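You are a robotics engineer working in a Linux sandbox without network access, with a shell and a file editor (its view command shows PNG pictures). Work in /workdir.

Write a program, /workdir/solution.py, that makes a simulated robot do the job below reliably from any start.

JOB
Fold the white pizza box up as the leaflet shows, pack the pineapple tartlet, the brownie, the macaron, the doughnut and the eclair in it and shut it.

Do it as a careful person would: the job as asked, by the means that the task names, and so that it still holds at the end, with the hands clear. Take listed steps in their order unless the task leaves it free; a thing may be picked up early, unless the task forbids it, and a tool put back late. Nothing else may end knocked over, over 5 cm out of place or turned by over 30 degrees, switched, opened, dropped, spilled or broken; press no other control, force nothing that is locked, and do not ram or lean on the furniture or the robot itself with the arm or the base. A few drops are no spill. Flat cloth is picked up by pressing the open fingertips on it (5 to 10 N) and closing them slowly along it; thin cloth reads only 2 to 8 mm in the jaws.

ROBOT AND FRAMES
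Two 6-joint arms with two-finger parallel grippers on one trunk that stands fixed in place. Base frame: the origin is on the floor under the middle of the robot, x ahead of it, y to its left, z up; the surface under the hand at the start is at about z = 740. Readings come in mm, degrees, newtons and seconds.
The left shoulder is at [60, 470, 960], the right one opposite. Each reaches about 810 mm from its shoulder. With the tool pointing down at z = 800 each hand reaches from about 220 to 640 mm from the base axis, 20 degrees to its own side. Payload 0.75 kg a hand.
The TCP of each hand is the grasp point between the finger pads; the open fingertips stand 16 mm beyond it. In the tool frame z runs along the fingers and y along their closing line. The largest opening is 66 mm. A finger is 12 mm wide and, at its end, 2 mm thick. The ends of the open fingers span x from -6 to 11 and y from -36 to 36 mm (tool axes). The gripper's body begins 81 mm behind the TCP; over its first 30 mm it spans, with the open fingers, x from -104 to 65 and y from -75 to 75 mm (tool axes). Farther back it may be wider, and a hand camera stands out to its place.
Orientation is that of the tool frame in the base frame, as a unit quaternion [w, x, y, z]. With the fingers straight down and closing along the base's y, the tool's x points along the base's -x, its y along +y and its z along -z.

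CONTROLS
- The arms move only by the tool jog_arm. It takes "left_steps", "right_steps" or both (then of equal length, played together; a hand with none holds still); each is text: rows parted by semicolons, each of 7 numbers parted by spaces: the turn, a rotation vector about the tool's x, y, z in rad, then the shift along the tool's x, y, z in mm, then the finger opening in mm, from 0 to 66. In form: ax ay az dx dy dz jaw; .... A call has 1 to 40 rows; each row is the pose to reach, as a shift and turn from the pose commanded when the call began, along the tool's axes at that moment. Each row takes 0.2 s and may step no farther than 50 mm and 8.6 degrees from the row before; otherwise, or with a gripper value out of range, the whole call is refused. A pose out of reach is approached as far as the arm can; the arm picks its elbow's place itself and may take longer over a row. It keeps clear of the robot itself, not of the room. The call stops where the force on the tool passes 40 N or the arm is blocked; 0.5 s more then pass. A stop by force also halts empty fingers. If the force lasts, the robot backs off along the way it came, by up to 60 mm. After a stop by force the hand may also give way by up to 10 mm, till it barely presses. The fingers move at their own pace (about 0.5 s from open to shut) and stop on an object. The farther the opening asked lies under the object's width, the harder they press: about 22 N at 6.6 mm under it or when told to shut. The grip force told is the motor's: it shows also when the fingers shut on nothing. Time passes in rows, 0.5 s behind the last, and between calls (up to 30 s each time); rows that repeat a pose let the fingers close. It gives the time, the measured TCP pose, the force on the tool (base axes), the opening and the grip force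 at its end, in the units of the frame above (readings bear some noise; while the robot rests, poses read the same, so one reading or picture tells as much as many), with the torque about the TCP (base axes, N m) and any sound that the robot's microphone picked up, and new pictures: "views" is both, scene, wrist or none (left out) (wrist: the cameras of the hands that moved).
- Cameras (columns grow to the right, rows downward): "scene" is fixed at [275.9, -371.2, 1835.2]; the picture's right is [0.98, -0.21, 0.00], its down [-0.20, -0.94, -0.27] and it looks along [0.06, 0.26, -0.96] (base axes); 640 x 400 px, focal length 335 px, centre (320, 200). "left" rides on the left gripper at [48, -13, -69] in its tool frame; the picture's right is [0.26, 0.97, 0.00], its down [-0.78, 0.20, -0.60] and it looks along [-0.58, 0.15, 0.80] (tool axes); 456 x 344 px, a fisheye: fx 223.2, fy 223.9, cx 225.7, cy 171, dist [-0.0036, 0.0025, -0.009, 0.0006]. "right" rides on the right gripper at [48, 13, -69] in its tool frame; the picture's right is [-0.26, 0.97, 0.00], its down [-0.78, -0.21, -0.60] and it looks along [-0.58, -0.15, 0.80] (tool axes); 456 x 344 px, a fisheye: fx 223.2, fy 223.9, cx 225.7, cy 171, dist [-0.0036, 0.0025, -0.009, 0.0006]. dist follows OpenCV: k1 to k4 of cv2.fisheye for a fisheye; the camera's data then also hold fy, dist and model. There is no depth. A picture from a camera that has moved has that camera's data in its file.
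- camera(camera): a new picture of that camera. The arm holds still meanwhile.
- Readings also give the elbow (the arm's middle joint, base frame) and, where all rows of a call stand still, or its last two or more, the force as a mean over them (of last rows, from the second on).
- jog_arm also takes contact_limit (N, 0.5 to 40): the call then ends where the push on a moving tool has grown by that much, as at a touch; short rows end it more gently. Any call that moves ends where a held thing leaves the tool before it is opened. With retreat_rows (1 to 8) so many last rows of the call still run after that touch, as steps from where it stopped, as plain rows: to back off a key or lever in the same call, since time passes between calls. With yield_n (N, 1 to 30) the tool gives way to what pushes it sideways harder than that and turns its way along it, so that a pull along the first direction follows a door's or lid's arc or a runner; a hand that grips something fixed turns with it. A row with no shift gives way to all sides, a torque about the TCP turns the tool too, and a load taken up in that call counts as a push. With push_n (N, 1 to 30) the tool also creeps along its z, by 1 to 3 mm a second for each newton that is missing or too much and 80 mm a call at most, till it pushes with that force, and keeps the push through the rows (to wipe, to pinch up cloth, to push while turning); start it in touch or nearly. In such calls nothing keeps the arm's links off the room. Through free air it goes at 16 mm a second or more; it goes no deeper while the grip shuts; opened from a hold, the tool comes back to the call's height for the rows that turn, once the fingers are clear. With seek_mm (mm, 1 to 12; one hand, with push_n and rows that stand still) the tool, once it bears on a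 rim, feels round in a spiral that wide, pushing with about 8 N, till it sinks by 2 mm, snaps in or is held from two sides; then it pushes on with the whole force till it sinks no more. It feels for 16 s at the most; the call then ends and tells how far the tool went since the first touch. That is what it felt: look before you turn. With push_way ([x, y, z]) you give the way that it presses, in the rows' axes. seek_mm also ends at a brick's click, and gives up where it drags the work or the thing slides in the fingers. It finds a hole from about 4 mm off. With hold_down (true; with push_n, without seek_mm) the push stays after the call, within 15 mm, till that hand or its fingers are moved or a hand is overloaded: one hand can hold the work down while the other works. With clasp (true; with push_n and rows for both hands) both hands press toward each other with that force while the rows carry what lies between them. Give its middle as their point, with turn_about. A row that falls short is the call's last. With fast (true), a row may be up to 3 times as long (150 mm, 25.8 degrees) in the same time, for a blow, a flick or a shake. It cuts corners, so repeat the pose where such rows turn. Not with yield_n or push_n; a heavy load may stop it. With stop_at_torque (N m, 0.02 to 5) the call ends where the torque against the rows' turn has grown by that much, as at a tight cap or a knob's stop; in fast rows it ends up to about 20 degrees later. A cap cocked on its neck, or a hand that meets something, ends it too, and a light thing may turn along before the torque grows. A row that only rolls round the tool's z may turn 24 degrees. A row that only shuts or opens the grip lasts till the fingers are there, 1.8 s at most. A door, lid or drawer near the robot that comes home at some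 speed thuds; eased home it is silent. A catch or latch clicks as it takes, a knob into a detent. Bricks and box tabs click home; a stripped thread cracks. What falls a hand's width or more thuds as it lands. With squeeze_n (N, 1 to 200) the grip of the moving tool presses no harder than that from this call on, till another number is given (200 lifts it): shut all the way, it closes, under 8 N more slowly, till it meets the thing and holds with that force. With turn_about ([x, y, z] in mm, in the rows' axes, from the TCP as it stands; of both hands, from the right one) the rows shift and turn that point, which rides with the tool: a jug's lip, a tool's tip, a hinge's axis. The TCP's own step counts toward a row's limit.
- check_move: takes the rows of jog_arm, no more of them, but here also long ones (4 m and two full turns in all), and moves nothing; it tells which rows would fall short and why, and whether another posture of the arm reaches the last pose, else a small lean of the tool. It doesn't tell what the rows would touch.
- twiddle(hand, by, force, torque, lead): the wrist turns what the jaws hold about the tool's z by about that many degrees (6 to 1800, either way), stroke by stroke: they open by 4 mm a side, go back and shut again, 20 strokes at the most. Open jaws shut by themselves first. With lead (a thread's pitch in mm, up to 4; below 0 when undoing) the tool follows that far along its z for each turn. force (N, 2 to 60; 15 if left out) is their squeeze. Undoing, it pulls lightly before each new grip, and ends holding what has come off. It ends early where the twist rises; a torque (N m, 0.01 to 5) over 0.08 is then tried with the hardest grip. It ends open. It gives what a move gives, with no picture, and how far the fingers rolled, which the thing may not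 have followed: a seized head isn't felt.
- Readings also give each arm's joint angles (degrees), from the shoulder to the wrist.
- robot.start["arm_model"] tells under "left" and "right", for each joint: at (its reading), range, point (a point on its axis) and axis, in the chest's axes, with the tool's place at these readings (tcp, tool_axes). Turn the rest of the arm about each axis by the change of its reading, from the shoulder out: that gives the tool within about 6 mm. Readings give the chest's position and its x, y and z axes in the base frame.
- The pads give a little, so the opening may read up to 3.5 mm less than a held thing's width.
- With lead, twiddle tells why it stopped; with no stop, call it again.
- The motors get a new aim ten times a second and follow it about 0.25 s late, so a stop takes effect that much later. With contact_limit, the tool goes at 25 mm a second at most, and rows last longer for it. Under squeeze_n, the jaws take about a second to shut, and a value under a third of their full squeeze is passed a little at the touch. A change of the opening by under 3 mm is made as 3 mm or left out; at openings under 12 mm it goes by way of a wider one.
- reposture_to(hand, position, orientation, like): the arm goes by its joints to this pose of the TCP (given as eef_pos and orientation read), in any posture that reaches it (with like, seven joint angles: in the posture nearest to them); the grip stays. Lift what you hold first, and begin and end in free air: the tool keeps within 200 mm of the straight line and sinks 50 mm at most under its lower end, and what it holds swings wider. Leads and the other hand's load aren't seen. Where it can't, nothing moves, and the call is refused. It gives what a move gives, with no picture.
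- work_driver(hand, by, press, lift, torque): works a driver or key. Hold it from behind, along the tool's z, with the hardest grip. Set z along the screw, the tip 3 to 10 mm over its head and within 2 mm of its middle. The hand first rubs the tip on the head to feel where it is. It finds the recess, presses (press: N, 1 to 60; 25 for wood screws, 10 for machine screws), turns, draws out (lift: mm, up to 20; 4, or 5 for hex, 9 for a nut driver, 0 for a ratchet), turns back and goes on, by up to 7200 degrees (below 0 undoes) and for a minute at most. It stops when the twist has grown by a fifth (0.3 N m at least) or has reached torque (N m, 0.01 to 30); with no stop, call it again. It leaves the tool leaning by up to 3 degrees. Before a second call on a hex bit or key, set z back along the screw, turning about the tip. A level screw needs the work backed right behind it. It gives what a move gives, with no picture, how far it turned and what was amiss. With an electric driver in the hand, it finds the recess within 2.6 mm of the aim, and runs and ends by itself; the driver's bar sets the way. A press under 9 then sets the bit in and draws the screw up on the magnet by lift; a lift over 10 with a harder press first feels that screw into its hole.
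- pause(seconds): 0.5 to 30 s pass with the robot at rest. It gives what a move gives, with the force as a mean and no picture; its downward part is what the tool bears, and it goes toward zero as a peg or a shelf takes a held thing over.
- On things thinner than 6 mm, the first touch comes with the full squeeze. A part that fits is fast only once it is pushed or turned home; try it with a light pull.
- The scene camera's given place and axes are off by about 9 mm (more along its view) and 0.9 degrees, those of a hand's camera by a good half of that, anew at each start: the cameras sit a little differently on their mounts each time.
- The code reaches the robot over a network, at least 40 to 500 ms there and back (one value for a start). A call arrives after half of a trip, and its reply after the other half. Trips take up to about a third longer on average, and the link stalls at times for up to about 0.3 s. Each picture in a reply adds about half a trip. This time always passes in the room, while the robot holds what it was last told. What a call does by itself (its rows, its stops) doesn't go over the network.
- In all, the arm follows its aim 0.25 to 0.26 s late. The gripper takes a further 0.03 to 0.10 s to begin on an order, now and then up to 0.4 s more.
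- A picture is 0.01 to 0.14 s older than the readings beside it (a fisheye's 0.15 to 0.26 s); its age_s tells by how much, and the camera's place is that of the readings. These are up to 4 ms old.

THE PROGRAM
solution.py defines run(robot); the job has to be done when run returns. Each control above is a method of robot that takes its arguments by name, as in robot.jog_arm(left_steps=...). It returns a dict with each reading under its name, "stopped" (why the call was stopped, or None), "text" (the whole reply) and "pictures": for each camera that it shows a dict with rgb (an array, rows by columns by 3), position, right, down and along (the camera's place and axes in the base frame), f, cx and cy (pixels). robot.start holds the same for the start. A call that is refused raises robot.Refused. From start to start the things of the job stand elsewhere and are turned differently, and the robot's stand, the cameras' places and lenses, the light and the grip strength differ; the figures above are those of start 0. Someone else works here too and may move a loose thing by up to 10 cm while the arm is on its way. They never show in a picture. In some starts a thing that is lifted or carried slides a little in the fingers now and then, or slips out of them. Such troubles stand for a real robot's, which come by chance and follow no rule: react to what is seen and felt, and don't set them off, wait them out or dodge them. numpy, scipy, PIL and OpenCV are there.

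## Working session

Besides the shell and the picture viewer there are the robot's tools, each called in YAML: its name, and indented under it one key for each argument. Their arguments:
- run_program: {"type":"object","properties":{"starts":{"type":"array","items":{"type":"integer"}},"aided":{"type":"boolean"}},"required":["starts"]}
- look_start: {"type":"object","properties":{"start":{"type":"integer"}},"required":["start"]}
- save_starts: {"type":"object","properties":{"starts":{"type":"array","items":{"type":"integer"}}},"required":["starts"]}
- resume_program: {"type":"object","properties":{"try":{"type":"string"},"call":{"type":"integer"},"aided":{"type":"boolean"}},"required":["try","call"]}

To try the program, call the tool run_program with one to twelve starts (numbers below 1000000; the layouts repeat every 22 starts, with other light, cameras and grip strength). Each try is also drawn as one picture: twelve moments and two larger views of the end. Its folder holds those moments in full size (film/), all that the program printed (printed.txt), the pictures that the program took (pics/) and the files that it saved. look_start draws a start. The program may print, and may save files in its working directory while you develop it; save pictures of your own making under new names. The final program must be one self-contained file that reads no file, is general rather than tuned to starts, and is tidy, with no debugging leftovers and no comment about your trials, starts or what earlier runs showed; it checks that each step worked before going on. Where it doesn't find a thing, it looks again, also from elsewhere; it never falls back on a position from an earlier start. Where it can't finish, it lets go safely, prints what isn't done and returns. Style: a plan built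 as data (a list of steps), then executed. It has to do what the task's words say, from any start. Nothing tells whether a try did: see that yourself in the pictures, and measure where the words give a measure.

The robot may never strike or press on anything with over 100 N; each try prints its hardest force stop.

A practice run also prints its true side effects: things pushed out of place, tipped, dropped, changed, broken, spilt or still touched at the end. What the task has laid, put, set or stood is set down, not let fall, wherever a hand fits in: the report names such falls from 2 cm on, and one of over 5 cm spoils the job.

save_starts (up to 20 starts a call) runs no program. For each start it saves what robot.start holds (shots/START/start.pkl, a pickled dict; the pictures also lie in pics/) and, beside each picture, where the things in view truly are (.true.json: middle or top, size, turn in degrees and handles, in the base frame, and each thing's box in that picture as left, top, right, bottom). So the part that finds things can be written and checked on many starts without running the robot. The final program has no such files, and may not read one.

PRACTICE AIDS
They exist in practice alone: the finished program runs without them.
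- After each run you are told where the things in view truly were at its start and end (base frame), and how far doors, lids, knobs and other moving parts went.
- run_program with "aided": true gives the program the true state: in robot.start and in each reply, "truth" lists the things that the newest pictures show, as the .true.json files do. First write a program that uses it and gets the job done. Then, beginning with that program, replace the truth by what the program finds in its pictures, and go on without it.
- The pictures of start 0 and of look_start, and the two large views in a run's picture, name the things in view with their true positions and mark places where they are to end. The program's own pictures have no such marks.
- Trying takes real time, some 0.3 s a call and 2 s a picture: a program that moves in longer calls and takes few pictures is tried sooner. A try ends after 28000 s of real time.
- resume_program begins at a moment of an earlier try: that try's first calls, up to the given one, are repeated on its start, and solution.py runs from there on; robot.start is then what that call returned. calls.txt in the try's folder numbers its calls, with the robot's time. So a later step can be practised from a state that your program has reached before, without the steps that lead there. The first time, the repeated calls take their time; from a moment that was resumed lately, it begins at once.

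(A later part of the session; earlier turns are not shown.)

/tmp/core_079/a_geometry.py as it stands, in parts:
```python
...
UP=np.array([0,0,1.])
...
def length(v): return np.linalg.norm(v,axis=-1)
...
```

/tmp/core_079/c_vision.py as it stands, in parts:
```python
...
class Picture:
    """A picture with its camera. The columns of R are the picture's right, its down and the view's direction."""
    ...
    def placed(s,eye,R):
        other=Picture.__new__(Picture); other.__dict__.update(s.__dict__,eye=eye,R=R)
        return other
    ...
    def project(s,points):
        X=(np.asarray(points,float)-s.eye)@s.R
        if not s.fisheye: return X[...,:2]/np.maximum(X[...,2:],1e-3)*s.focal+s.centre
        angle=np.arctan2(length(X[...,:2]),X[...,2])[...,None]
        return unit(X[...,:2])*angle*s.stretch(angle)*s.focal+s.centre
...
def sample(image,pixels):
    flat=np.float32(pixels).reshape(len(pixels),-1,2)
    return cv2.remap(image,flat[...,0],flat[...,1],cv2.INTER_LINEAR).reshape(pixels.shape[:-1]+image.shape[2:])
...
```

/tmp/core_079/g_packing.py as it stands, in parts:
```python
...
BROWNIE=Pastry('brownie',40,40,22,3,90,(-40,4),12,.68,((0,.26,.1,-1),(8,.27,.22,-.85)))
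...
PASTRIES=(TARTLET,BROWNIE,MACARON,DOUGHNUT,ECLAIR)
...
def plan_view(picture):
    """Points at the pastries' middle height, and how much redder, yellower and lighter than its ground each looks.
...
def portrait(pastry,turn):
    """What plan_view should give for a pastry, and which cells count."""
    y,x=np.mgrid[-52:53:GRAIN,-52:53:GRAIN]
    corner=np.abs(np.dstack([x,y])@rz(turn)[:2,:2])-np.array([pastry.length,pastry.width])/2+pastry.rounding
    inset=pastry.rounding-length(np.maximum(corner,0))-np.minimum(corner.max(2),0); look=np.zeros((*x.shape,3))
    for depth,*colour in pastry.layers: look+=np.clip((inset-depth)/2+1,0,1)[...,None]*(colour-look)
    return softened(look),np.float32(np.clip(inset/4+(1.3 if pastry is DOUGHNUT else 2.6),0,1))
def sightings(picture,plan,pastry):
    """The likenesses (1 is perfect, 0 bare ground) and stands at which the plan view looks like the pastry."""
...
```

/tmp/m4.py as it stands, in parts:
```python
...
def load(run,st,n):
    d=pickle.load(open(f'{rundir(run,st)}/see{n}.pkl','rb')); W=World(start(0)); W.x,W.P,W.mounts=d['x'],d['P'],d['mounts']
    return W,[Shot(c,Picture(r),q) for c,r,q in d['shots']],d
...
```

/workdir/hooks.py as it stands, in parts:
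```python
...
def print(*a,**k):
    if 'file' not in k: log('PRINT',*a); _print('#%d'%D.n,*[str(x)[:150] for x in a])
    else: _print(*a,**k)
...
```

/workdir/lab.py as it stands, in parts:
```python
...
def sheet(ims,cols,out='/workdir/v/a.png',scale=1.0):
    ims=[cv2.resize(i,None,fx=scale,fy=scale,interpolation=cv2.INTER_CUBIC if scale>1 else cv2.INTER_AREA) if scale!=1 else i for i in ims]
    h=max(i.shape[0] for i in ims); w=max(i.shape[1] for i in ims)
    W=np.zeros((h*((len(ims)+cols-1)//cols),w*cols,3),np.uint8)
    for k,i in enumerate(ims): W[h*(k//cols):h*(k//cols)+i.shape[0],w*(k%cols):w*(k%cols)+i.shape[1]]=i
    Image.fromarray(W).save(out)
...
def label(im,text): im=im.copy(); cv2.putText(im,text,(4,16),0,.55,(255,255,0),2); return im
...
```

```bash
cd /workdir && cat hooks.py && cat core/h_plan.py && sed -n '/== STEP.*find/,$p' runs/083_start46/log.txt | cut -c1-220 | head -150
```

```text
import pickle,traceback,time as _time,os
np.set_printoptions(precision=1,suppress=True,linewidth=200)
TN={'right side':'sideN','left side':'sideF','right front ear':'frontEarN','left front ear':'frontEarF','right back ear':'backEarN','left back ear':'backEarF','front wall':'front','wall top':'top','inner wall':'inner','back wall':'back','right lid wing':'wingN','left lid wing':'wingF','lid flap':'lip'}
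class D: n=0; truth={}; things={}; shown={}; rig=None; skip=[]; done=[]; raw={}; gauge=np.array([4.,-2,0]); t=0; note=''
def true_state(o):
    T=o.get('truth') or []; out={}; D.fresh=[]
    if isinstance(T,dict): T=T['things']
    for t in T:
        n=t['name'].replace('white pizza box','').strip()
        if n=='': out['pose']=np.array([*t['centre'][:2],t['yaw']%360-180]); out['tilt']=t.get('tilt')
        elif 'now' in t: out[TN.get(n,n)]=t['now']
        else: D.things[n]=t; D.fresh.append(n)
    return out
def ints(v): return ','.join('%d'%round(x) for x in v)
def log(*a):
    with open('log.txt','a') as f: print(*a,file=f)
class Counted:
    def __init__(s,robot): s.robot=robot
    def __getattr__(s,k):
        v=getattr(s.robot,k)
        if k in ('start','Refused'): return v
        def call(**kw):
            o=v(**kw); D.n+=1; D.truth=true_state(o); D.t=o.get('t',D.t); D.kw=kw
            if k=='camera': D.raw[kw['camera']]=dict(o['pictures'][kw['camera']])
            return o
        return call
def where():
    f=[x for x in traceback.extract_stack() if x.filename.endswith('solution.py') and x.lineno<CORE_LINES and x.name not in ('move','go','travel','take','run','attempt','<genexpr>')]
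    return '%s:%d'%(f[-1].name,f[-1].lineno) if f else ''
def changes():
    T=D.truth; out=[]
    if 'pose' in T and (np.abs(T['pose']-D.shown.get('pose',0)).max()>.5 or T['tilt']): out.append('P'+ints(T['pose'])+(' TILT%s'%T['tilt'] if T['tilt'] else '')); D.shown['pose']=T['pose']
    for k in HINGES:
        if k in T and abs(T[k]-D.shown.get(k,0))>1.5: out.append('%s=%.0f'%(k,T[k])); D.shown[k]=T[k]
    return out
_take=Rig.take
def take(s,o):
    _take(s,o); out=['#%d t%.0f'%(D.n,D.t),where()]
    for k,a in s.arms.items():
        if k+'_steps' in D.kw:
            h,g=a.here,a.way; out.append(f"|{k[0]} {ints(s.local(h.at))} off {ints(s.axes.T@(h.at-g.at))} w{a.width:.0f}/{g.jaw:.0f} F {ints(o[k+'_ft_force'])}")
    log(*out,*changes(),*[l[:170] for l in o['text'].split('\n') if 'heard' in l or 'out of reach' in l],*(['STOP',o['stopped'][:110]] if o['stopped'] else []))
Rig.take=take
def correct(W):
    T=D.truth
    if 'pose' in T:
        p=T['pose']+D.gauge
        if length((p-W.pose)[:2])>9 or abs(p[2]-W.pose[2])>3: log('   CORRECT pose',W.pose,p); W.expect_pose(p,3,1)
    for k,v in T.items():
        if k in HINGES and abs(v-W.angles[k])>9: log('   CORRECT',k,round(W.angles[k]),v); W.expect(3.,**{k:v})
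_find=World.find
def find(W,shots):
    otherwise=W.otherwise
    pickle.dump(dict(x=W.x,P=W.P,mounts=W.mounts,shots=[(s.camera,D.raw[s.camera],s.q) for s in shots],truth=D.truth,known=dict(D.shown),otherwise=otherwise,where=where()),open(f'see{D.n}.pkl','wb'))
    t0=_time.process_time(); f=_find(W,shots); T=D.truth; sp=np.sqrt(np.diag(W.P))[W.BOX[3:]]
    bad=[f'{k}={v:.0f}~{s:.0f}({T[k]:.0f})' for (k,v),s in zip(W.angles.items(),sp) if k in T and abs(v-T[k])>3]
    log('  see',D.n,'+'.join(s.camera[0] for s in shots),f and '%d %.2f m%.0f'%(len(f.marks['kind']),f.share,f.merit),W.pose,'err',W.pose-T['pose'] if 'pose' in T else '?',*bad,'%.1fs'%(_time.process_time()-t0))
    if f and 'pose' in T and 'find_box' in where(): D.gauge=(W.pose-T['pose'])*[1,1,0]
    if 'fix' in MODE and 'find_box' not in where(): correct(W); return f or True
    return f
World.find=find
_glance=Stock.glance; _sightings=sightings
def sightings(picture,plan,pastry):
    out=list(_sightings(picture,plan,pastry)); D.sight[pastry]=out; D.pic=picture; return out
def glance(s):
    D.sight={}; known=s.stands; t0=_time.process_time(); seen=_glance(s); out=[]
    pickle.dump(dict(raw=D.raw['left'],eye=D.pic.eye,R=D.pic.R,things={k:D.things[k] for k in D.fresh},gauge=D.gauge,known={p.name:tuple(v) for p,v in known.items()},where=where()),open(f'gl{D.n}.pkl','wb'))
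    for p in PASTRIES:
        t=D.things.get(p.name); T=None if t is None else np.array(t['centre'][:2])+D.gauge[:2]
        if p in seen:
            l,st=[x for x in D.sight[p] if x[1].foot is seen[p]][0]
            out.append(f'{p.name[:3]} {l:.2f} '+(ints(seen[p][:2]) if T is None else 'e'+ints(seen[p][:2]-T)+(f" {wrapped(st.turn-t['yaw']-90,p.symmetry):.0f}d" if p.symmetry else '')+(f" tilt{t['tilt']}" if t.get('tilt') else ''))+(' in' if p in s.packed else ''))
        elif D.sight[p] and max(x[0] for x in D.sight[p])>p.least-.2: out.append(f'({p.name[:3]} {max(x[0] for x in D.sight[p]):.2f})')
    log('  glance',D.n,where(),' | '.join(out))
    return seen
Stock.glance=glance
_attempt=attempt
ARM=('command','trend','slack','holding')
def state(rig):
    holds={id(v):k for k,v in globals().items() if isinstance(v,Hold)}
    arms={k:dict(command=a.command,trend=a.trend,slack=a.slack,unsure=a.unsure,holding=holds.get(id(a.holding)),row=(vars(a.row.way),a.row.goal,a.row.aim),q=a.q,width=a.width) for k,a in rig.arms.items()}
    return dict(x=rig.world.x,P=rig.world.P,mounts=rig.world.mounts,arms=arms,packing=rig.place is PACKING_PLACE,clicks=rig.clicks,stands={p.name:tuple(v) for p,v in rig.stock.stands.items()},done=list(D.done),gauge=D.gauge,things=D.things,shown=D.shown)
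def attempt(rig,step):
    if step.what in D.skip: D.skip.remove(step.what); D.done.append(step.what); return True
    if STOP and STOP in step.what: raise SystemExit
    D.done=[w for w in D.done if w!=step.what]
    pickle.dump(state(rig),open(f'st{D.n}.pkl','wb')); log('== STEP',step.what,'at call',D.n); ok=_attempt(rig,step)
    if ok: D.done.append(step.what)
    else: log('== FAILED',step.what); D.fails=getattr(D,'fails',0)+1
    if D.fails>=MOST_FAILS if not ok else False: raise SystemExit
    return ok
_print=print
def print(*a,**k):
    if 'file' not in k: log('PRINT',*a); _print('#%d'%D.n,*[str(x)[:150] for x in a])
    else: _print(*a,**k)
def restored(robot,path):
    d=pickle.load(open(path,'rb')); start=robot.start; real=World.__init__
    def init(s,_): real(s,pickle.load(open('/workdir/shots/0/start.pkl','rb'))); s.x,s.P,s.mounts=d['x'],d['P'],d['mounts']
    World.__init__=init; _init=Rig.__init__
    class Started(Counted): start=property(lambda s:{**start,**{k+n:v for k,a in d['arms'].items() for n,v in (('_joint angles',list(np.insert(a['q'],2,0))),('_eef_pos',list(forward(k,a['q'])[0])),('_width',a['width']))}})
    def rig_init(s,r):
        _init(s,r); s.place=PACKING_PLACE if d['packing'] else FOLDING_PLACE; s.clicks=d['clicks']; [s.stock.note(p,Stand(*d['stands'][p.name])) for p in PASTRIES if p.name in d['stands']]
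        for k,v in d['arms'].items():
            a=s.arms[k]; a.command,a.trend,a.slack=v['command'],v['trend'],v['slack']; a.unsure=v.get('unsure',False); a.holding=globals().get(v['holding']); a.row=Row(Way(**v['row'][0]),*v['row'][1:])
    Rig.__init__=rig_init; D.skip=list(d['done']); D.gauge=d['gauge']; D.things=d['things']; D.shown=d['shown']
    return Started(robot)
_run=run
def run(robot):
    true_state(robot.start)
    if RESUME: D.n=int(RESUME[1]); robot=restored(robot,f'/workdir/runs/{RESUME[0]}/st{RESUME[1]}.pkl')
    else: robot=Counted(robot)
    try: _run(robot)
    except SystemExit: pass
    _print('end t%.0f'%D.t,'cpu%.0f'%_time.process_time(),len(D.done),'steps')
START=int(os.getcwd().split('start')[-1]) if 'start' in os.getcwd() else -1
INJECT={}
exec(open('/workdir/inject.py').read())
'## The plan'
class Step(NamedTuple):
    """act(rig, *arguments) does the step and check(rig) tells if it holds. Up to a final step, none is done again."""
    what:str
    act:Callable
    arguments:tuple
    check:Callable
    final:bool=False
def bent(**least): return lambda rig:all(rig.world.angles[name]>angle for name,angle in least.items())
def packed(*pastries): return lambda rig:all(pastry in rig.stock.packed for pastry in pastries)
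WALL_F=Flap('sideF','right',(HALF_WIDTH,-60),0,51.2,-90,10)
WALL_N=Flap('sideN','right',(-HALF_WIDTH,-60),180,51.2,-90,-10)
WING_N=Flap('wingN','right',(-LID_HALF_WIDTH,-235),180,43.8,-90)
WING_F=Flap('wingF','right',(LID_HALF_WIDTH,-295),0,43.8,-90,most_lean=45)
BACK_N,BACK_F,FRONT_N,FRONT_F=Corner('backEarN'),Corner('backEarF'),Corner('frontEarN'),Corner('frontEarF',35)
PLAN=[Step('find the box',find_box,(),bent()),
      Step('fold up the far side wall',fold_wall,(WALL_F,),bent(sideF=65)),
      Step('fold up the near side wall',fold_wall,(WALL_N,),bent(sideN=65)),
      Step('fold in the near back ear',fold_ear,(BACK_N,),bent(backEarN=72)),
      Step('fold in the far back ear',fold_ear,(BACK_F,),bent(backEarF=72)),
      Step('fold in the near front ear',fold_ear,(FRONT_N,),bent(frontEarN=72)),
      Step('straighten the near side wall',lean_wall,(FRONT_N,96),bent(sideN=78)),
      Step('fold in the far front ear',fold_ear,(FRONT_F,),bent(frontEarF=72)),
      Step('straighten the far side wall',lean_wall,(FRONT_F,96),bent(sideF=78)),
      Step('fold up the front wall',raise_front,(),bent(front=25)),
      Step('roll the inner wall over until its tabs click',tuck_front,(),bent(front=80,top=65,inner=75),final=True),
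      Step('fold up the back wall with the lid',fold_back,(),bent(back=14),final=True),
      Step('fold the near wing of the lid',fold_lid_flap,(WING_N,176),bent(wingN=89.5)),
      Step('fold the far wing of the lid',fold_lid_flap,(WING_F,176),bent(wingF=89.5)),
      Step('fold the lip of the lid',fold_lid_flap,(LIP,138),bent(lip=52)),
      Step('look over the flaps',look_at_box,(),bent()),
      Step('lift the lid off the table',lift_lid,(),bent(back=6)),
      Step('stand the lid up with its flaps',raise_back,(),bent(back=16),final=True),
      Step('find the pastries',find_pastries,PASTRIES,bent()),
      *[Step(f'pack the {pastry.name}',pack,(pastry,),packed(pastry)) for pastry in PASTRIES],
      Step('look over the packed box',look_over,(),packed(*PASTRIES)),
      Step('shut the lid',shut_lid,(),bent(back=82,lid=84))]
MOST_TRIES=5
def recover(rig):
    """Lets go, and looks at everything anew from the lookouts."""
    for _ in range(3):
        try:
            rig.let_go()
            if rig.survey(): return
        except (Trouble,rig.robot.Refused): continue
def attempt(rig,step):
    """Does one step, and tells whether it has worked."""
    try:
        step.act(rig,*step.arguments)
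    except (Trouble,rig.robot.Refused) as trouble:
        print(f'Trouble with "{step.what}": {trouble}'); recover(rig)
        return False
    return step.check(rig)
def run(robot):
    rig,steps,tries,done=Rig(robot),PLAN,Counter(),set()
    while True:
        open_steps=[step for step in steps if step not in done or not step.check(rig)]
        if not open_steps or tries[open_steps[0]]>=MOST_TRIES: break
        step=open_steps[0]; tries[step]+=1; done.discard(step)
        if attempt(rig,step):
            done.add(step)
            if step.final: steps=steps[steps.index(step)+1:]
    if open_steps:
        recover(rig); print('Not done: '+'; '.join(step.what for step in open_steps))
    else: print('The box is folded, packed and shut.')
== STEP find the box at call 0
#1 t1 sync:943 P441,-81,-6
#2 t2 sync:943
#6 t7 find_box:1127 |l -117,163,109 off 0,1,-1 w66/66 F -6,8,0 |r -75,-285,110 off 0,0,0 w66/66 F 9,3,-3
  see 8 l+r 281 0.83 m226 [438.7 -81.7  -5.2] err [-2.3 -0.7  0.8] 0.1s
#9 t12 find_box:1127 |l -10,141,90 off 0,0,0 w40/40 F -10,8,2 |r 30,-186,90 off 0,0,0 w42/40 F -8,-3,3
  see 11 l+r 236 0.84 m190 [439.5 -81.7  -5.3] err [-1.5 -0.7  0.7] 0.1s
#12 t18 find_box:1127 |l -98,105,79 off 0,1,-1 w65/66 F -7,12,0 |r -67,-216,80 off 0,0,0 w64/66 F 9,5,-7
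  see 14 l+r 226 0.84 m183 [439.  -81.6  -5.3] err [-2.  -0.6  0.7] 0.1s
== STEP fold up the far side wall at call 14
#15 t21 slide_flat:1154 |l -2,136,74 off -2,1,-1 w65/66 F -9,9,2
#16 t22 slide_flat:1154 |r 0,-201,75 off 0,-1,0 w64/66 F -10,-5,1
  see 18 l+r 179 0.84 m143 [439.3 -81.8  -5.3] err [-1.7 -0.8  0.7] 0.1s
#19 t26 slide_flat:1157 |l 0,137,4 off 0,2,1 w14/14 F 1,-1,14 |r -1,-202,2 off -1,-2,0 w14/14 F -2,-2,13
#20 t29 slide_flat:1160 |l -7,135,4 off -7,0,1 w14/14 F 6,-3,0 |r -3,-202,3 off -3,-2,0 w14/14 F 10,7,2 P421,-87,-2
#21 t31 slide_flat:1161 |l -8,134,79 off -1,0,3 w66/66 F -1,0,-7 |r -3,-200,76 off -1,2,1 w66/66 F 0,0,-8
  see 23 l+r 209 0.82 m163 [418.5 -87.4  -2.1] err [-2.5 -0.4 -0.1] 0.1s
#24 t35 park:1079 |r 2,-281,135 off -1,0,0 w66/66 F 11,3,-4
#25 t38 hold:1087 |l -1,85,74 off -1,1,0 w66/66 F 2,-2,4
  see 27 l+r 259 0.84 m210 [418.5 -87.6  -2. ] err [-2.5 -0.6 -0. ] 0.1s
#28 t42 hold:1091 |l -2,85,3 off -2,1,-1 w0/0 F -2,1,17
#29 t46 approach:1249 |r 93,-61,30 off -1,-1,2 w66/66 F 0,0,4
  see 30 r 57 0.83 m50 [418.3 -87.8  -2.1] err [-2.7 -0.8 -0.1] 0.0s
#31 t49 stroke:1271 |r 92,-62,3 off 0,-2,1 w65/64 F -8,-4,21
#32 t51 stroke:1273 |r 94,-62,3 off 2,-2,0 w63/59 F 3,-1,24
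#33 t53 stroke:1278 |r 93,-62,3 off 1,-2,0 w58/60 F 22,10,9 P420,-87,-2 sideF=6
#34 t56 stroke:1279 |r 91,-63,4 off -2,-3,0 w55/57 F 17,7,10 P419,-87,-3 sideF=38
#35 t60 stroke:1284 |r 95,-60,29 off 1,0,1 w65/66 F -20,-10,2 sideF=13
  see 36 r 54 0.82 m47 [417.  -89.4  -2.9] err [-2.  -2.4  0.1] 0.1s
#37 t64 stroke:1271 |r 92,-63,3 off 0,-3,0 w65/63 F 14,5,22
#38 t66 stroke:1273 |r 93,-63,3 off 0,-3,0 w58/58 F 15,4,27
#39 t68 stroke:1278 |r 91,-63,3 off -1,-3,0 w57/57 F 20,8,10 P418,-87,-3 sideF=21
#40 t71 stroke:1279 |r 91,-64,3 off -1,-4,-1 w49/56 F 12,4,18 P417,-87,-4 sideF=69
#41 t75 stroke:1284 |r 93,-61,41 off 0,-1,1 w66/66 F -19,-9,1 sideF=32
  see 42 r 52 0.76 m40 [415.1 -89.5  -3.5] err [-1.9 -2.5  0.5] 0.1s
#43 t81 push_over:1313 |r 82,-64,37 off 7,-4,8 w46/45 F 15,5,-1 P413,-88,-6 sideF=114
#44 t84 fold_wall:1330 |r 78,-63,27 off -5,-3,-9 w46/45 F -8,-8,8 sideF=128
#45 t87 fold_wall:1330 |r 73,-63,20 off -3,-3,-10 w46/45 F 13,4,14 sideF=143 frontEarF=-19 backEarF=-19
#46 t90 fold_wall:1330 |r 70,-63,17 off 1,-3,-6 w47/45 F 15,5,17 P413,-87,-6 sideF=152 frontEarF=-46 backEarF=-46
#47 t92 fold_wall:1330 |r 68,-63,13 off 1,-3,-6 w47/45 F 15,5,18 sideF=159 frontEarF=-73 backEarF=-73
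#48 t98 fold_wall:1337 |r 96,-60,83 off 0,0,4 w66/66 F -2,0,-7 P416,-87,-5 sideF=82 frontEarF=-37 backEarF=-35
  see 50 l+r 74 0.74 m45 [412.8 -88.3  -3.9] err [-3.2 -1.3  1.1] 0.1s
== STEP fold up the near side wall at call 50
#51 t105 approach:1249 |r -94,-60,27 off 0,0,0 w66/66 F 2,2,5
  see 52 r 68 0.58 m26 [413.1 -88.3  -4.3] err [-2.9 -1.3  0.7] 0.1s
#53 t109 stroke:1271 |r -94,-61,3 off -1,-1,1 w66/64 F 1,3,23
#54 t110 stroke:1273 |r -94,-61,3 off -1,-1,0 w58/59 F -11,-5,20
#55 t113 stroke:1278 |r -94,-61,3 off -1,-1,0 w57/57 F -14,-7,20 P416,-87,-4 sideN=6
#56 t116 stroke:1279 |r -94,-62,4 off -1,-2,0 w54/56 F -11,-2,17 sideN=38
#57 t120 stroke:1284 |r -93,-60,30 off 0,0,2 w64/66 F 7,8,-6 sideN=14
  see 58 r 68 0.63 m32 [413.1 -88.6  -4.1] err [-2.9 -1.6 -0.1] 0.3s
#59 t124 stroke:1271 |r -93,-60,3 off 0,0,1 w64/63 F 4,8,25
#60 t126 stroke:1273 |r -93,-60,4 off -1,0,1 w56/58 F -7,-4,19
#61 t128 stroke:1278 |r -93,-60,3 off 0,0,0 w56/55 F -13,-5,20 sideN=22
#62 t131 stroke:1279 |r -98,-61,4 off -5,-1,0 w46/55 F -18,-4,14 P417,-87,-4 sideN=66
#63 t135 stroke:1284 |r -94,-60,43 off 0,0,2 w66/66 F 5,6,-6 P418,-87,-4 sideN=30
  see 64 r 71 0.75 m48 [415.8 -87.9  -3.5] err [-2.2 -0.9  0.5] 0.1s
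#65 t141 push_over:1313 |r -75,-59,30 off -1,1,1 w45/45 F -7,-4,7 P419,-86,-3 sideN=134
#66 t144 fold_wall:1330 |r -76,-61,27 off 0,-1,-3 w45/45 F -1,4,11 sideN=136 frontEarN=-4 backEarN=-4
#67 t147 fold_wall:1330 |r -76,-62,24 off -2,-2,-4 w45/45 F -3,5,13 sideN=139 frontEarN=-10 backEarN=-10
#68 t149 fold_wall:1330 |r -75,-63,22 off -2,-3,-5 w45/45 F -6,3,16 sideN=142 frontEarN=-17 backEarN=-17
#69 t152 fold_wall:1330 |r -74,-63,21 off -2,-3,-5 w45/45 F -11,-4,16 sideN=146 frontEarN=-27 backEarN=-27
#70 t154 fold_wall:1330 |r -73,-63,20 off -3,-3,-4 w46/45 F -10,-3,19 sideN=148 frontEarN=-32 backEarN=-32
#71 t157 fold_wall:1330 |r -71,-63,17 off -2,-3,-6 w45/45 F -7,0,17 sideN=155 frontEarN=-60 backEarN=-60
#72 t159 fold_wall:1330 |r -70,-63,14 off -3,-3,-5 w45/45 F -9,-2,20 sideN=160 frontEarN=-74 backEarN=-74
#73 t165 fold_wall:1337 |r -95,-62,80 off 0,-2,1 w66/66 F 1,0,-8 sideN=82 frontEarN=-38 backEarN=-38
  see 75 l+r 118 0.79 m86 [415.8 -87.7  -2.5] err [-3.2 -1.7  0.5] 0.2s
== STEP fold in the near back ear at call 75
#76 t173 fold_ear:1409 |r -152,-126,73 off 0,-2,-1 w60/60 F 1,0,5
  see 77 r 71 0.76 m47 [417.  -87.7  -2.5] err [-2.  -1.7  0.5] frontEarN=-35~2(-38) 0.0s
#78 t181 fold_ear:1417 |r -94,-63,24 off -1,0,1 w14/14 F 10,6,-7 backEarN=170
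#79 t183 fold_ear:1418 |r -60,-121,83 off 0,-1,1 w50/50 F 0,0,-8 backEarN=91
  see 80 r 84 0.73 m57 [418.  -87.7  -3. ] err [-1.  -1.7  0. ] 0.2s
== STEP fold in the far back ear at call 80
#81 t186 fold_ear:1409 |r 150,-124,77 off -1,0,2 w59/60 F -14,-4,2
  see 82 r 58 0.76 m42 [417.6 -88.   -2.8] err [-1.4 -2.   0.2] 0.0s
#83 t194 fold_ear:1417 |r 93,-64,24 off 0,-1,1 w13/14 F -10,-4,4 backEarF=170
#84 t197 fold_ear:1418 |r 60,-120,82 off 0,0,0 w50/50 F 0,0,-8 backEarF=90
  see 85 r 95 0.71 m59 [417.8 -87.8  -2.9] err [-1.2 -1.8  0.1] 0.2s
== STEP fold in the near front ear at call 85
#86 t199 release:1067 |l 1,82,8 off 1,-2,4 w0/0 F -2,2,-5
#87 t204 park:1079 |l -37,214,138 off 0,1,3 w66/66 F 7,-9,-3
#88 t208 hold:1087 |r 0,-43,74 off 0,-1,0 w66/66 F 1,-1,4
  see 90 l+r 224 0.77 m159 [416.7 -87.6  -2.9] err [-2.3 -1.6  0.1] 0.0s
#91 t213 hold:1091 |r 0,-44,3 off 0,-2,-1 w0/0 F 2,0,20 P419,-87,-3
#92 t215 fold_ear:1409 |l -150,127,79 off 0,1,3 w60/60 F 8,-9,-4
  see 93 l 86 0.70 m50 [417.3 -87.3  -2.8] err [-1.7 -0.3  0.2] 0.0s
#94 t223 fold_ear:1417 |l -93,63,26 off 0,0,3 w13/14 F 11,-12,-7 frontEarN=170
#95 t226 fold_ear:1418 |l -61,120,85 off -1,1,3 w50/50 F -1,1,-7 frontEarN=90
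  see 96 l 101 0.67 m56 [417.4 -86.8  -3.4] err [-1.6  0.2 -0.4] 0.4s
== STEP straighten the near side wall at call 96
#97 t228 lean_wall:1385 |l -104,50,81 off 1,0,4 w39/40 F 9,-12,-4
#98 t231 lean_wall:1386 |l -100,50,88 off 0,0,4 w39/40 F 3,-2,-5 sideN=92
  see 99 l 65 0.72 m40 [416.9 -87.5  -2.8] err [-2.1 -0.5  0.2] 0.0s
== STEP fold in the far front ear at call 99
#100 t235 fold_ear:1409 |l 151,125,76 off -1,1,0 w61/60 F -15,9,3
  see 101 l 75 0.70 m46 [417.5 -88.1  -3. ] err [-1.5 -1.1  0. ] 0.2s
#102 t243 fold_ear:1417 |l 94,65,24 off 1,2,1 w13/14 F -9,9,3 frontEarF=171
#103 t245 fold_ear:1418 |l 60,120,84 off 0,1,2 w50/50 F 11,-9,-5 frontEarF=90
  see 104 l 93 0.68 m51 [417.4 -87.5  -3.4] err [-1.6 -0.5 -0.4] 0.4s
== STEP straighten the far side wall at call 104
#105 t248 lean_wall:1385 |l 105,52,78 off 0,2,0 w40/40 F -19,16,2
#106 t251 lean_wall:1386 |l 100,51,82 off 0,1,-2 w40/40 F -20,17,2 sideF=91
  see 107 l 38 0.75 m27 [417.  -87.8  -3.6] err [-2.  -0.8 -0.6] 0.0s
== STEP fold up the front wall at call 107
#108 t256 approach:1249 |l 21,158,27 off -1,2,-1 w64/66 F 2,-2,3
  see 109 l 18 0.80 m16 [418.5 -87.3  -3.1] err [-0.5 -0.3 -0.1] 0.0s
#110 t259 stroke:1271 |l 21,160,4 off -1,4,1 w62/62 F 4,-5,23
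#111 t261 stroke:1273 |l 21,161,4 off -1,5,1 w58/57 F -4,11,22
#112 t263 stroke:1278 |l 19,157,3 off -3,2,0 w54/57 F -8,17,21 top=3 inner=3
#113 t267 stroke:1279 |l 19,156,3 off -3,1,0 w53/53 F -10,22,21 top=17 inner=18
#114 t270 stroke:1284 |l 23,155,31 off 1,-1,4 w66/66 F 10,-13,-6 top=2 inner=3
  see 115 l 20 0.81 m19 [419.1 -87.6  -3. ] err [ 0.1 -0.6  0. ] 0.0s
#116 t274 raise_front:1442 |l 0,214,1 off 0,3,4 w34/34 F -13,14,16
#117 t279 raise_front:1444 |l -1,100,82 off -1,4,-2 w34/34 F -9,12,3 front=90 top=9 inner=9
#118 t282 raise_front:1445 |l 0,197,90 off 0,1,3 w34/34 F 10,-8,-5 front=42 top=4 inner=5
  see 119 l 56 0.77 m39 [418.3 -87.6  -3.1] err [-0.7 -0.6 -0.1] 0.1s
== STEP roll the inner wall over until its tabs click at call 119
#120 t285 roll_front:1469 |l -1,174,65 off -1,1,-1 w52/52 F -9,6,5
#121 t291 roll_front:1470 |l 2,79,33 off 2,2,3 w29/30 F 2,-3,2 front=88 top=98 inner=38 STOP stopped in row 23 (left hand): the held thing left the tool; the commanded pose is now the measured one
#122 t292 roll_front:1470 |l 2,79,33 off 2,2,3 w29/30 F -8,6,5 |r -2,-44,3 off -1,-2,-1 w0/0 F 4,0,20
#123 t294 tuck_front:1491 |l 3,110,19 off 3,-1,7 w44/44 F 0,1,6 inner=36
#124 t296 tuck_front:1492 |l 3,107,22 off 3,-2,10 w22/17 F -10,16,6 front=90 inner=60
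#125 t299 tuck_front:1495 |l 3,109,22 off 3,-1,10 w20/20 F -5,11,6 top=85 inner=80
#126 t302 tuck_front:1495 |l 2,110,17 off 2,0,5 w20/20 F -11,19,3 top=80 inner=99 heard: click, click
#127 t304 tuck_front:1498 |l 1,117,79 off 1,-1,7 w30/30 F -1,1,-6
#128 t309 tuck_front:1503 |l 3,100,83 off 3,-1,9 w0/0 F -2,1,-6
#129 t312 park:1079 |l -36,212,142 off 1,-1,7 w66/66 F 10,-11,-2
#130 t313 sync:943
#131 t314 park:1079 |l -38,213,134 off 0,0,-1 w66/66 F 1,-2,4
  see 133 l+r 138 0.68 m77 [416.7 -87.3  -2.8] err [-2.3 -0.3  0.2] top=88~2(80) inner=93~2(99) 0.3s
== STEP fold up the back wall with the lid at call 133
#134 t317 release:1067 |r 2,-39,9 off 2,3,5 w0/0 F -1,0,-7
#135 t322 park:1079 |r 8,-180,140 off 1,0,5 w66/66 F 11,6,-4
#136 t323 sync:943
#137 t324 park:1079 |r 7,-182,136 off 0,-1,1 w66/66 F 0,0,4
#138 t328 slide_formed:1172 |l 0,104,87 off 0,0,0 w66/66 F -10,17,-1
  see 140 l+r 128 0.74 m86 [417.6 -87.7  -3.3] err [-1.4 -0.7 -0.3] top=88~2(80) inner=93~2(99) 0.0s
#141 t330 slide_formed:1175 |l 0,104,18 off 0,1,1 w32/32 F 1,-4,4
#142 t333 slide_formed:1176 |l 1,106,15 off 1,2,-2 w9/10 F 5,-8,7 P419,-84,-3
#143 t335 slide_formed:1179 |l 0,103,20 off 0,0,3 w9/10 F 8,-12,-6 P415,13,0
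#144 t338 slide_formed:1180 |l 0,103,89 off 0,0,2 w66/66 F -1,2,-7
  see 146 l+r 155 0.75 m108 [413.3  12.   -0. ] err [-1.7 -1.  -0. ] top=88~2(82) inner=93~2(98) 0.1s
#147 t340 hold:1087 |l -3,37,71 off -3,2,-3 w66/66 F -6,5,3
  see 149 l+r 180 0.71 m111 [414.2  11.3  -0.1] err [-0.8 -1.7 -0.1] top=88~2(82) inner=93~2(98) 0.1s
#150 t344 hold:1091 |l 0,37,2 off 0,2,-1 w0/0 F 4,-5,20
#151 t348 approach:1249 |r -1,-353,26 off -1,0,-1 w66/66 F 1,1,4
  see 152 r 28 0.84 m26 [414.1  12.7  -0. ] err [-0.9 -0.3 -0. ] top=88~2(82) inner=93~2(98) 0.0s
#153 t352 stroke:1271 |r 0,-357,3 off 0,-4,0 w57/57 F 8,-3,24
#154 t354 stroke:1273 |r 0,-359,3 off 0,-7,0 w50/52 F -8,-12,22
```

```bash
cd /workdir && cat > /tmp/v46.py <<'E'
import sys; sys.path.insert(0,'/workdir')
from lab import *
ims=[]
for k in (279,281,288,290,292,320,322,324):
    d=pickle.load(open(f'/workdir/runs/083_start46/gl{k}.pkl','rb')); p=Picture(d['raw']).placed(d['eye'],d['R']); plan=plan_view(p)
    im=label(p.rgb,str(k))
    for pa in PASTRIES:
        for l,s in sightings(p,plan,pa):
            if l>.45:
                x,y=p.project(s.foot+UP*12); cv2.putText(im,f'{pa.name[:3]}{l:.2f}',(int(x)-25,int(y)+12*PASTRIES.index(pa)-24),0,.4,(0,255,255),1)
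    ims.append(im)
sheet(ims,3)
E
python /tmp/v46.py
```

```text
(no output)
```

View /workdir/v/a.png

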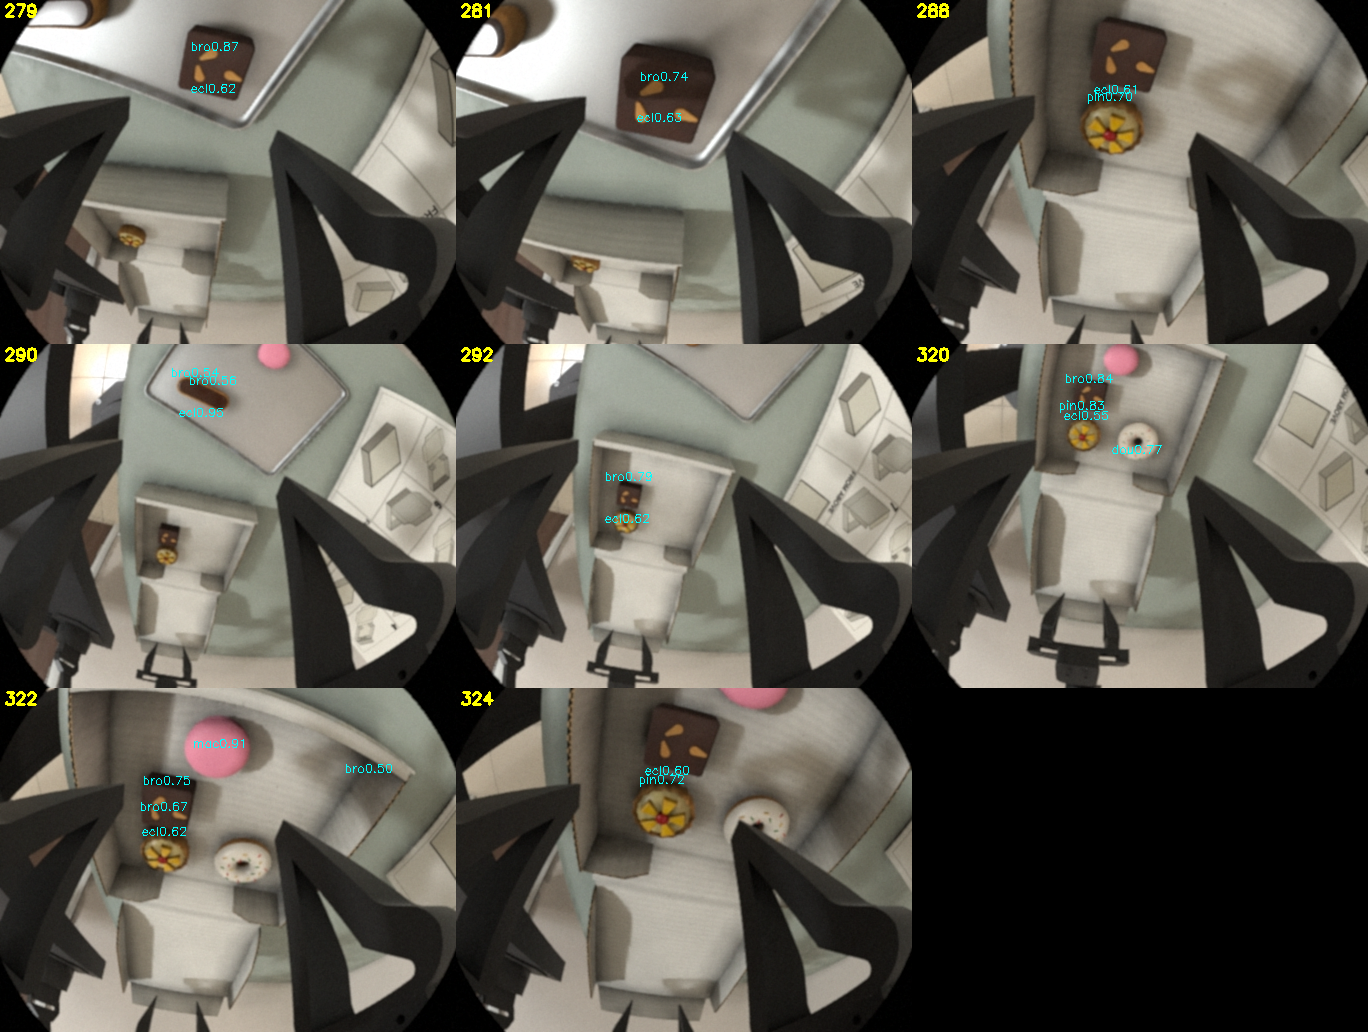

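```bash
cd /workdir && cat > /tmp/v46b.py <<'E'
import sys; sys.path.insert(0,'/workdir')
from lab import *
ims=[]
for k in (288,314,322,324):
    d=pickle.load(open(f'/workdir/runs/083_start46/gl{k}.pkl','rb')); p=Picture(d['raw']).placed(d['eye'],d['R']); plan=plan_view(p)
    pts,col,whole=plan
    rgb=np.uint8(sample(np.float32(p.rgb),p.project(pts))); rgb[~whole]=rgb[~whole]//2
    c=np.uint8(np.clip(col*[100,100,90]+128,0,255))
    look,counts=portrait(BROWNIE,0)
    overlap=sum(cv2.filter2D(col[...,k],-1,look[...,k]*counts) for k in range(3))
    sc=(2*overlap-cv2.filter2D(np.square(col).sum(2),-1,counts))/(np.square(look).sum(2)*counts).sum()
    print(k,sc.max(),pts.reshape(-1,3)[sc.argmax()],whole.flat[sc.argmax()],p.eye)
    ims+=[p.rgb[:344,:344]]+[cv2.resize(i,(344,344),interpolation=cv2.INTER_NEAREST) for i in (rgb,c,np.dstack([np.uint8(np.clip(sc*255,0,255))]*3))]
sheet(ims,4)
E
python /tmp/v46b.py; grep -h glance runs/083_start46/log.txt | cut -c1-200
```

```text
288 0.8520377 [368.8  20.4 755.5] False [371.9  67.6 891.8]
314 0.37935 [286.5 -57.7 755.5] False [446.   19.7 889.4]
322 0.7397226 [368.9  27.  755.5] True [399.3 129.4 901.9]
324 0.85976136 [369.   22.1 755.5] False [366.2  65.6 897.9]
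  glance 266 find_pastries:1828 pin 0.83 e0,-1 | bro 0.86 e1,-2 0d | mac 0.96 e1,-1 | dou 0.76 e-3,-3 | ecl 0.93 e1,-2 1d
  glance 268 confirm:1801 pin 0.81 e1,-1 | mac 0.70 e4,1
  glance 270 confirm:1801 pin 0.74 e3,-1
  glance 277 confirm:1801 pin 0.80 e-1,1 in
  glance 279 confirm:1801 bro 0.87 e1,-2 -1d | (ecl 0.62)
  glance 281 confirm:1801 bro 0.74 e2,-1 -3d | (ecl 0.63)
  glance 288 confirm:1801 pin 0.70 e-1,1 in | ecl 0.61 e-18,-284 66d in
  glance 290 find_pastries:1828 (bro 0.56) | (ecl 0.95)
  glance 292 find_pastries:1828 (pin 0.36) | bro 0.79 e0,2 -5d in | (ecl 0.62)
  glance 294 confirm:1801 mac 0.92 e2,-1 | dou 0.57 e-2,-3
  glance 296 confirm:1801 mac 0.85 e2,-2
  glance 303 confirm:1801 bro 0.74 e-1,5 -5d in | mac 0.91 e1,-1 in | (ecl 0.61)
  glance 305 confirm:1801 dou 0.82 e1,-2
  glance 307 confirm:1801 dou 0.64 e1,-1
  glance 314 confirm:1801 
  glance 316 find_pastries:1828 (pin 0.37) | bro 0.77 e-1,1 -4d in | mac 0.91 e0,-1 in | dou 0.63 e-2,-4 in | (ecl 0.65)
  glance 320 look_over:1946 pin 0.83 e-1,0 in | bro 0.84 e-2,-2 -1d in | dou 0.77 e-3,-2 in | (ecl 0.55)
  glance 322 confirm:1801 bro 0.75 e-1,4 -5d in | mac 0.91 e0,-1 in | (ecl 0.62)
  glance 324 confirm:1801 pin 0.72 e-1,2 in | (dou 0.29) | ecl 0.60 e-21,-281 50d in
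```

View /workdir/v/a.png

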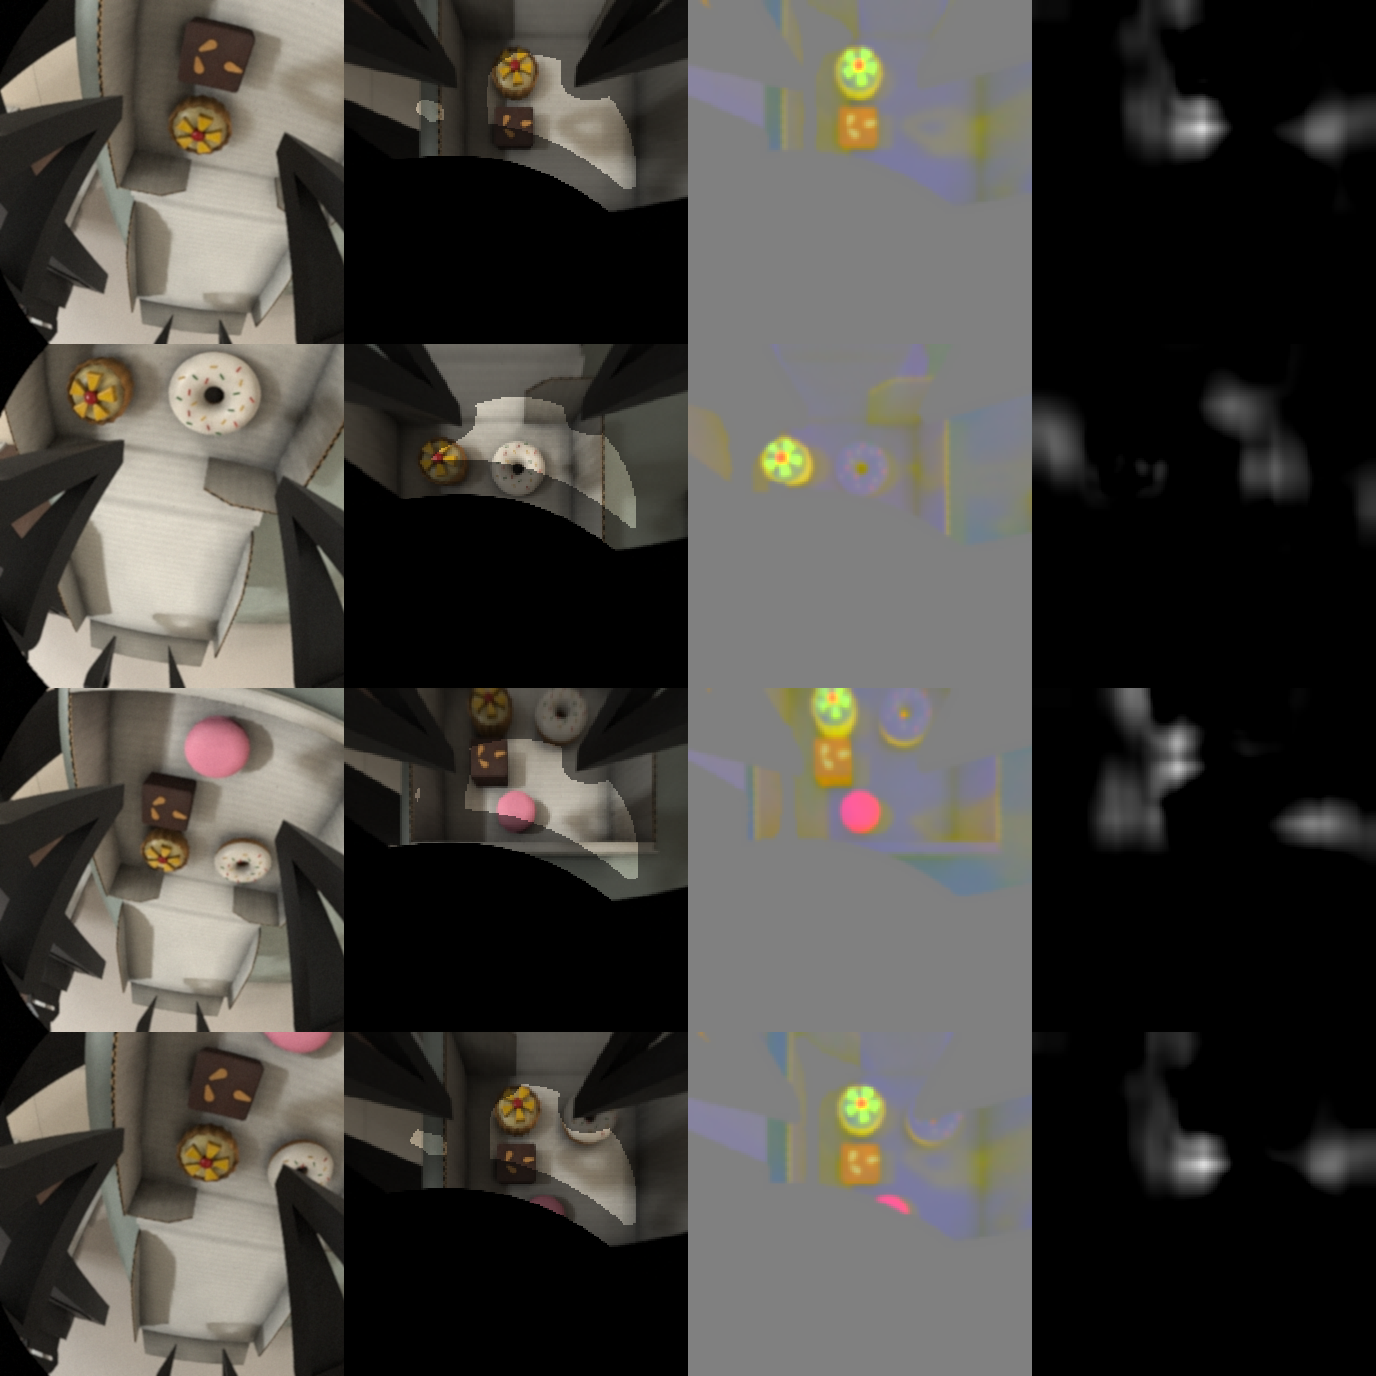

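```bash
cd /workdir && ls runs/*/gl*.pkl | cut -d/ -f2 | cut -c1-3 | uniq -c; nproc; cat > /tmp/g5.py <<'E'
import sys; sys.path.insert(0,'/workdir')
from lab import *
from multiprocessing import Pool
def one(f):
    d=pickle.load(open(f,'rb')); p=Picture(d['raw']).placed(d['eye'],d['R']); pts,col,whole=plan_view(p); s={}
    for pa in PASTRIES:
        a=[(float(l),st.foot,st.turn) for l,st in sightings(p,(pts,col,whole),pa)]
        b=[(float(l),st.foot,st.turn) for l,st in sightings(p,(pts,col,whole|True),pa)]
        s[pa.name]=[(*x,any(x[0]==y[0] for y in a)) for x in b]
    return dict(f=f,eye=p.eye,R=p.R,known=d['known'],things=d['things'],gauge=d['gauge'],where=d['where'],s=s)
if __name__=='__main__':
    F=sorted(f for r in ('066','078','083') for f in glob.glob(f'/workdir/runs/{r}_start*/gl*.pkl'))
    with Pool(4) as P: res=P.map(one,F)
    pickle.dump(res,open('/tmp/gall.pkl','wb')); print(len(res))
E
time python /tmp/g5.py
```

```text
    138 062
    247 066
    245 078
     18 082
    224 083
2
716
real	4m6.786s
user	8m7.476s
sys	0m0.808s
```

```bash
cd /workdir && cat > /tmp/g6.py <<'E'
import sys; sys.path.insert(0,'/workdir')
from lab import *
import collections
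R=pickle.load(open('/tmp/gall.pkl','rb')); true=collections.defaultdict(list); false=collections.defaultdict(list); out=collections.defaultdict(list); fo=collections.defaultdict(list)
last={}
R.sort(key=lambda r:(r['f'].split('/')[-2],int(r['f'].split('/gl')[-1][:-4])))
for r in R:
    run=r['f'].split('/')[-2]; L=last.setdefault(run,{})
    for n,t in r['things'].items(): L[n]=np.array(t['centre'][:2])+r['gauge'][:2]
    r['T']={n:L.get(n) for n in r['s']}
    for n,ss in r['s'].items():
        cands=[L[n]] if n in L else []
        if n in r['known'] and n not in r['things'] and not ('46' in run and n=='eclair'): cands.append(r['known'][n][0][:2])
        for l,f,turn,w in ss:
            ok=any(length(f[:2]-T)<12 for T in cands)
            on=[m[:3] for m in L if m in r['s'] and length(f[:2]-L[m])<36]
            tag=(round(l,2),r['f'].split('runs/')[1][:-4].replace('_start','_'),on)
            (true if ok and w else false if w else out if ok else fo)[n].append(tag)
pickle.dump(R,open('/tmp/gall2.pkl','wb'))
for n in true:
    t=sorted(x[0] for x in true[n]); print(n,len(t),'true pct',np.round(np.percentile(t,[0,1,5,25,50,100]),2).tolist())
    print('  low true',sorted(true[n])[:6])
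    print('  top false',sorted(false[n])[::-1][:6])
    print('  top false, bare',[x for x in sorted(false[n])[::-1] if not x[2]][:5])
    print('  true outside',len(out[n]),np.round(np.percentile([x[0] for x in out[n]],[5,25,50,100]),2).tolist())
    print('  false outside',sorted(fo[n])[::-1][:5])
E
python /tmp/g6.py
```

```text
Traceback (most recent call last):
  File "/tmp/g6.py", line 9, in <module>
    for n,t in r['things'].items(): L[n]=np.array(t['centre'][:2])+r['gauge'][:2]
                                                  ~^^^^^^^^^^
KeyError: 'centre'
```

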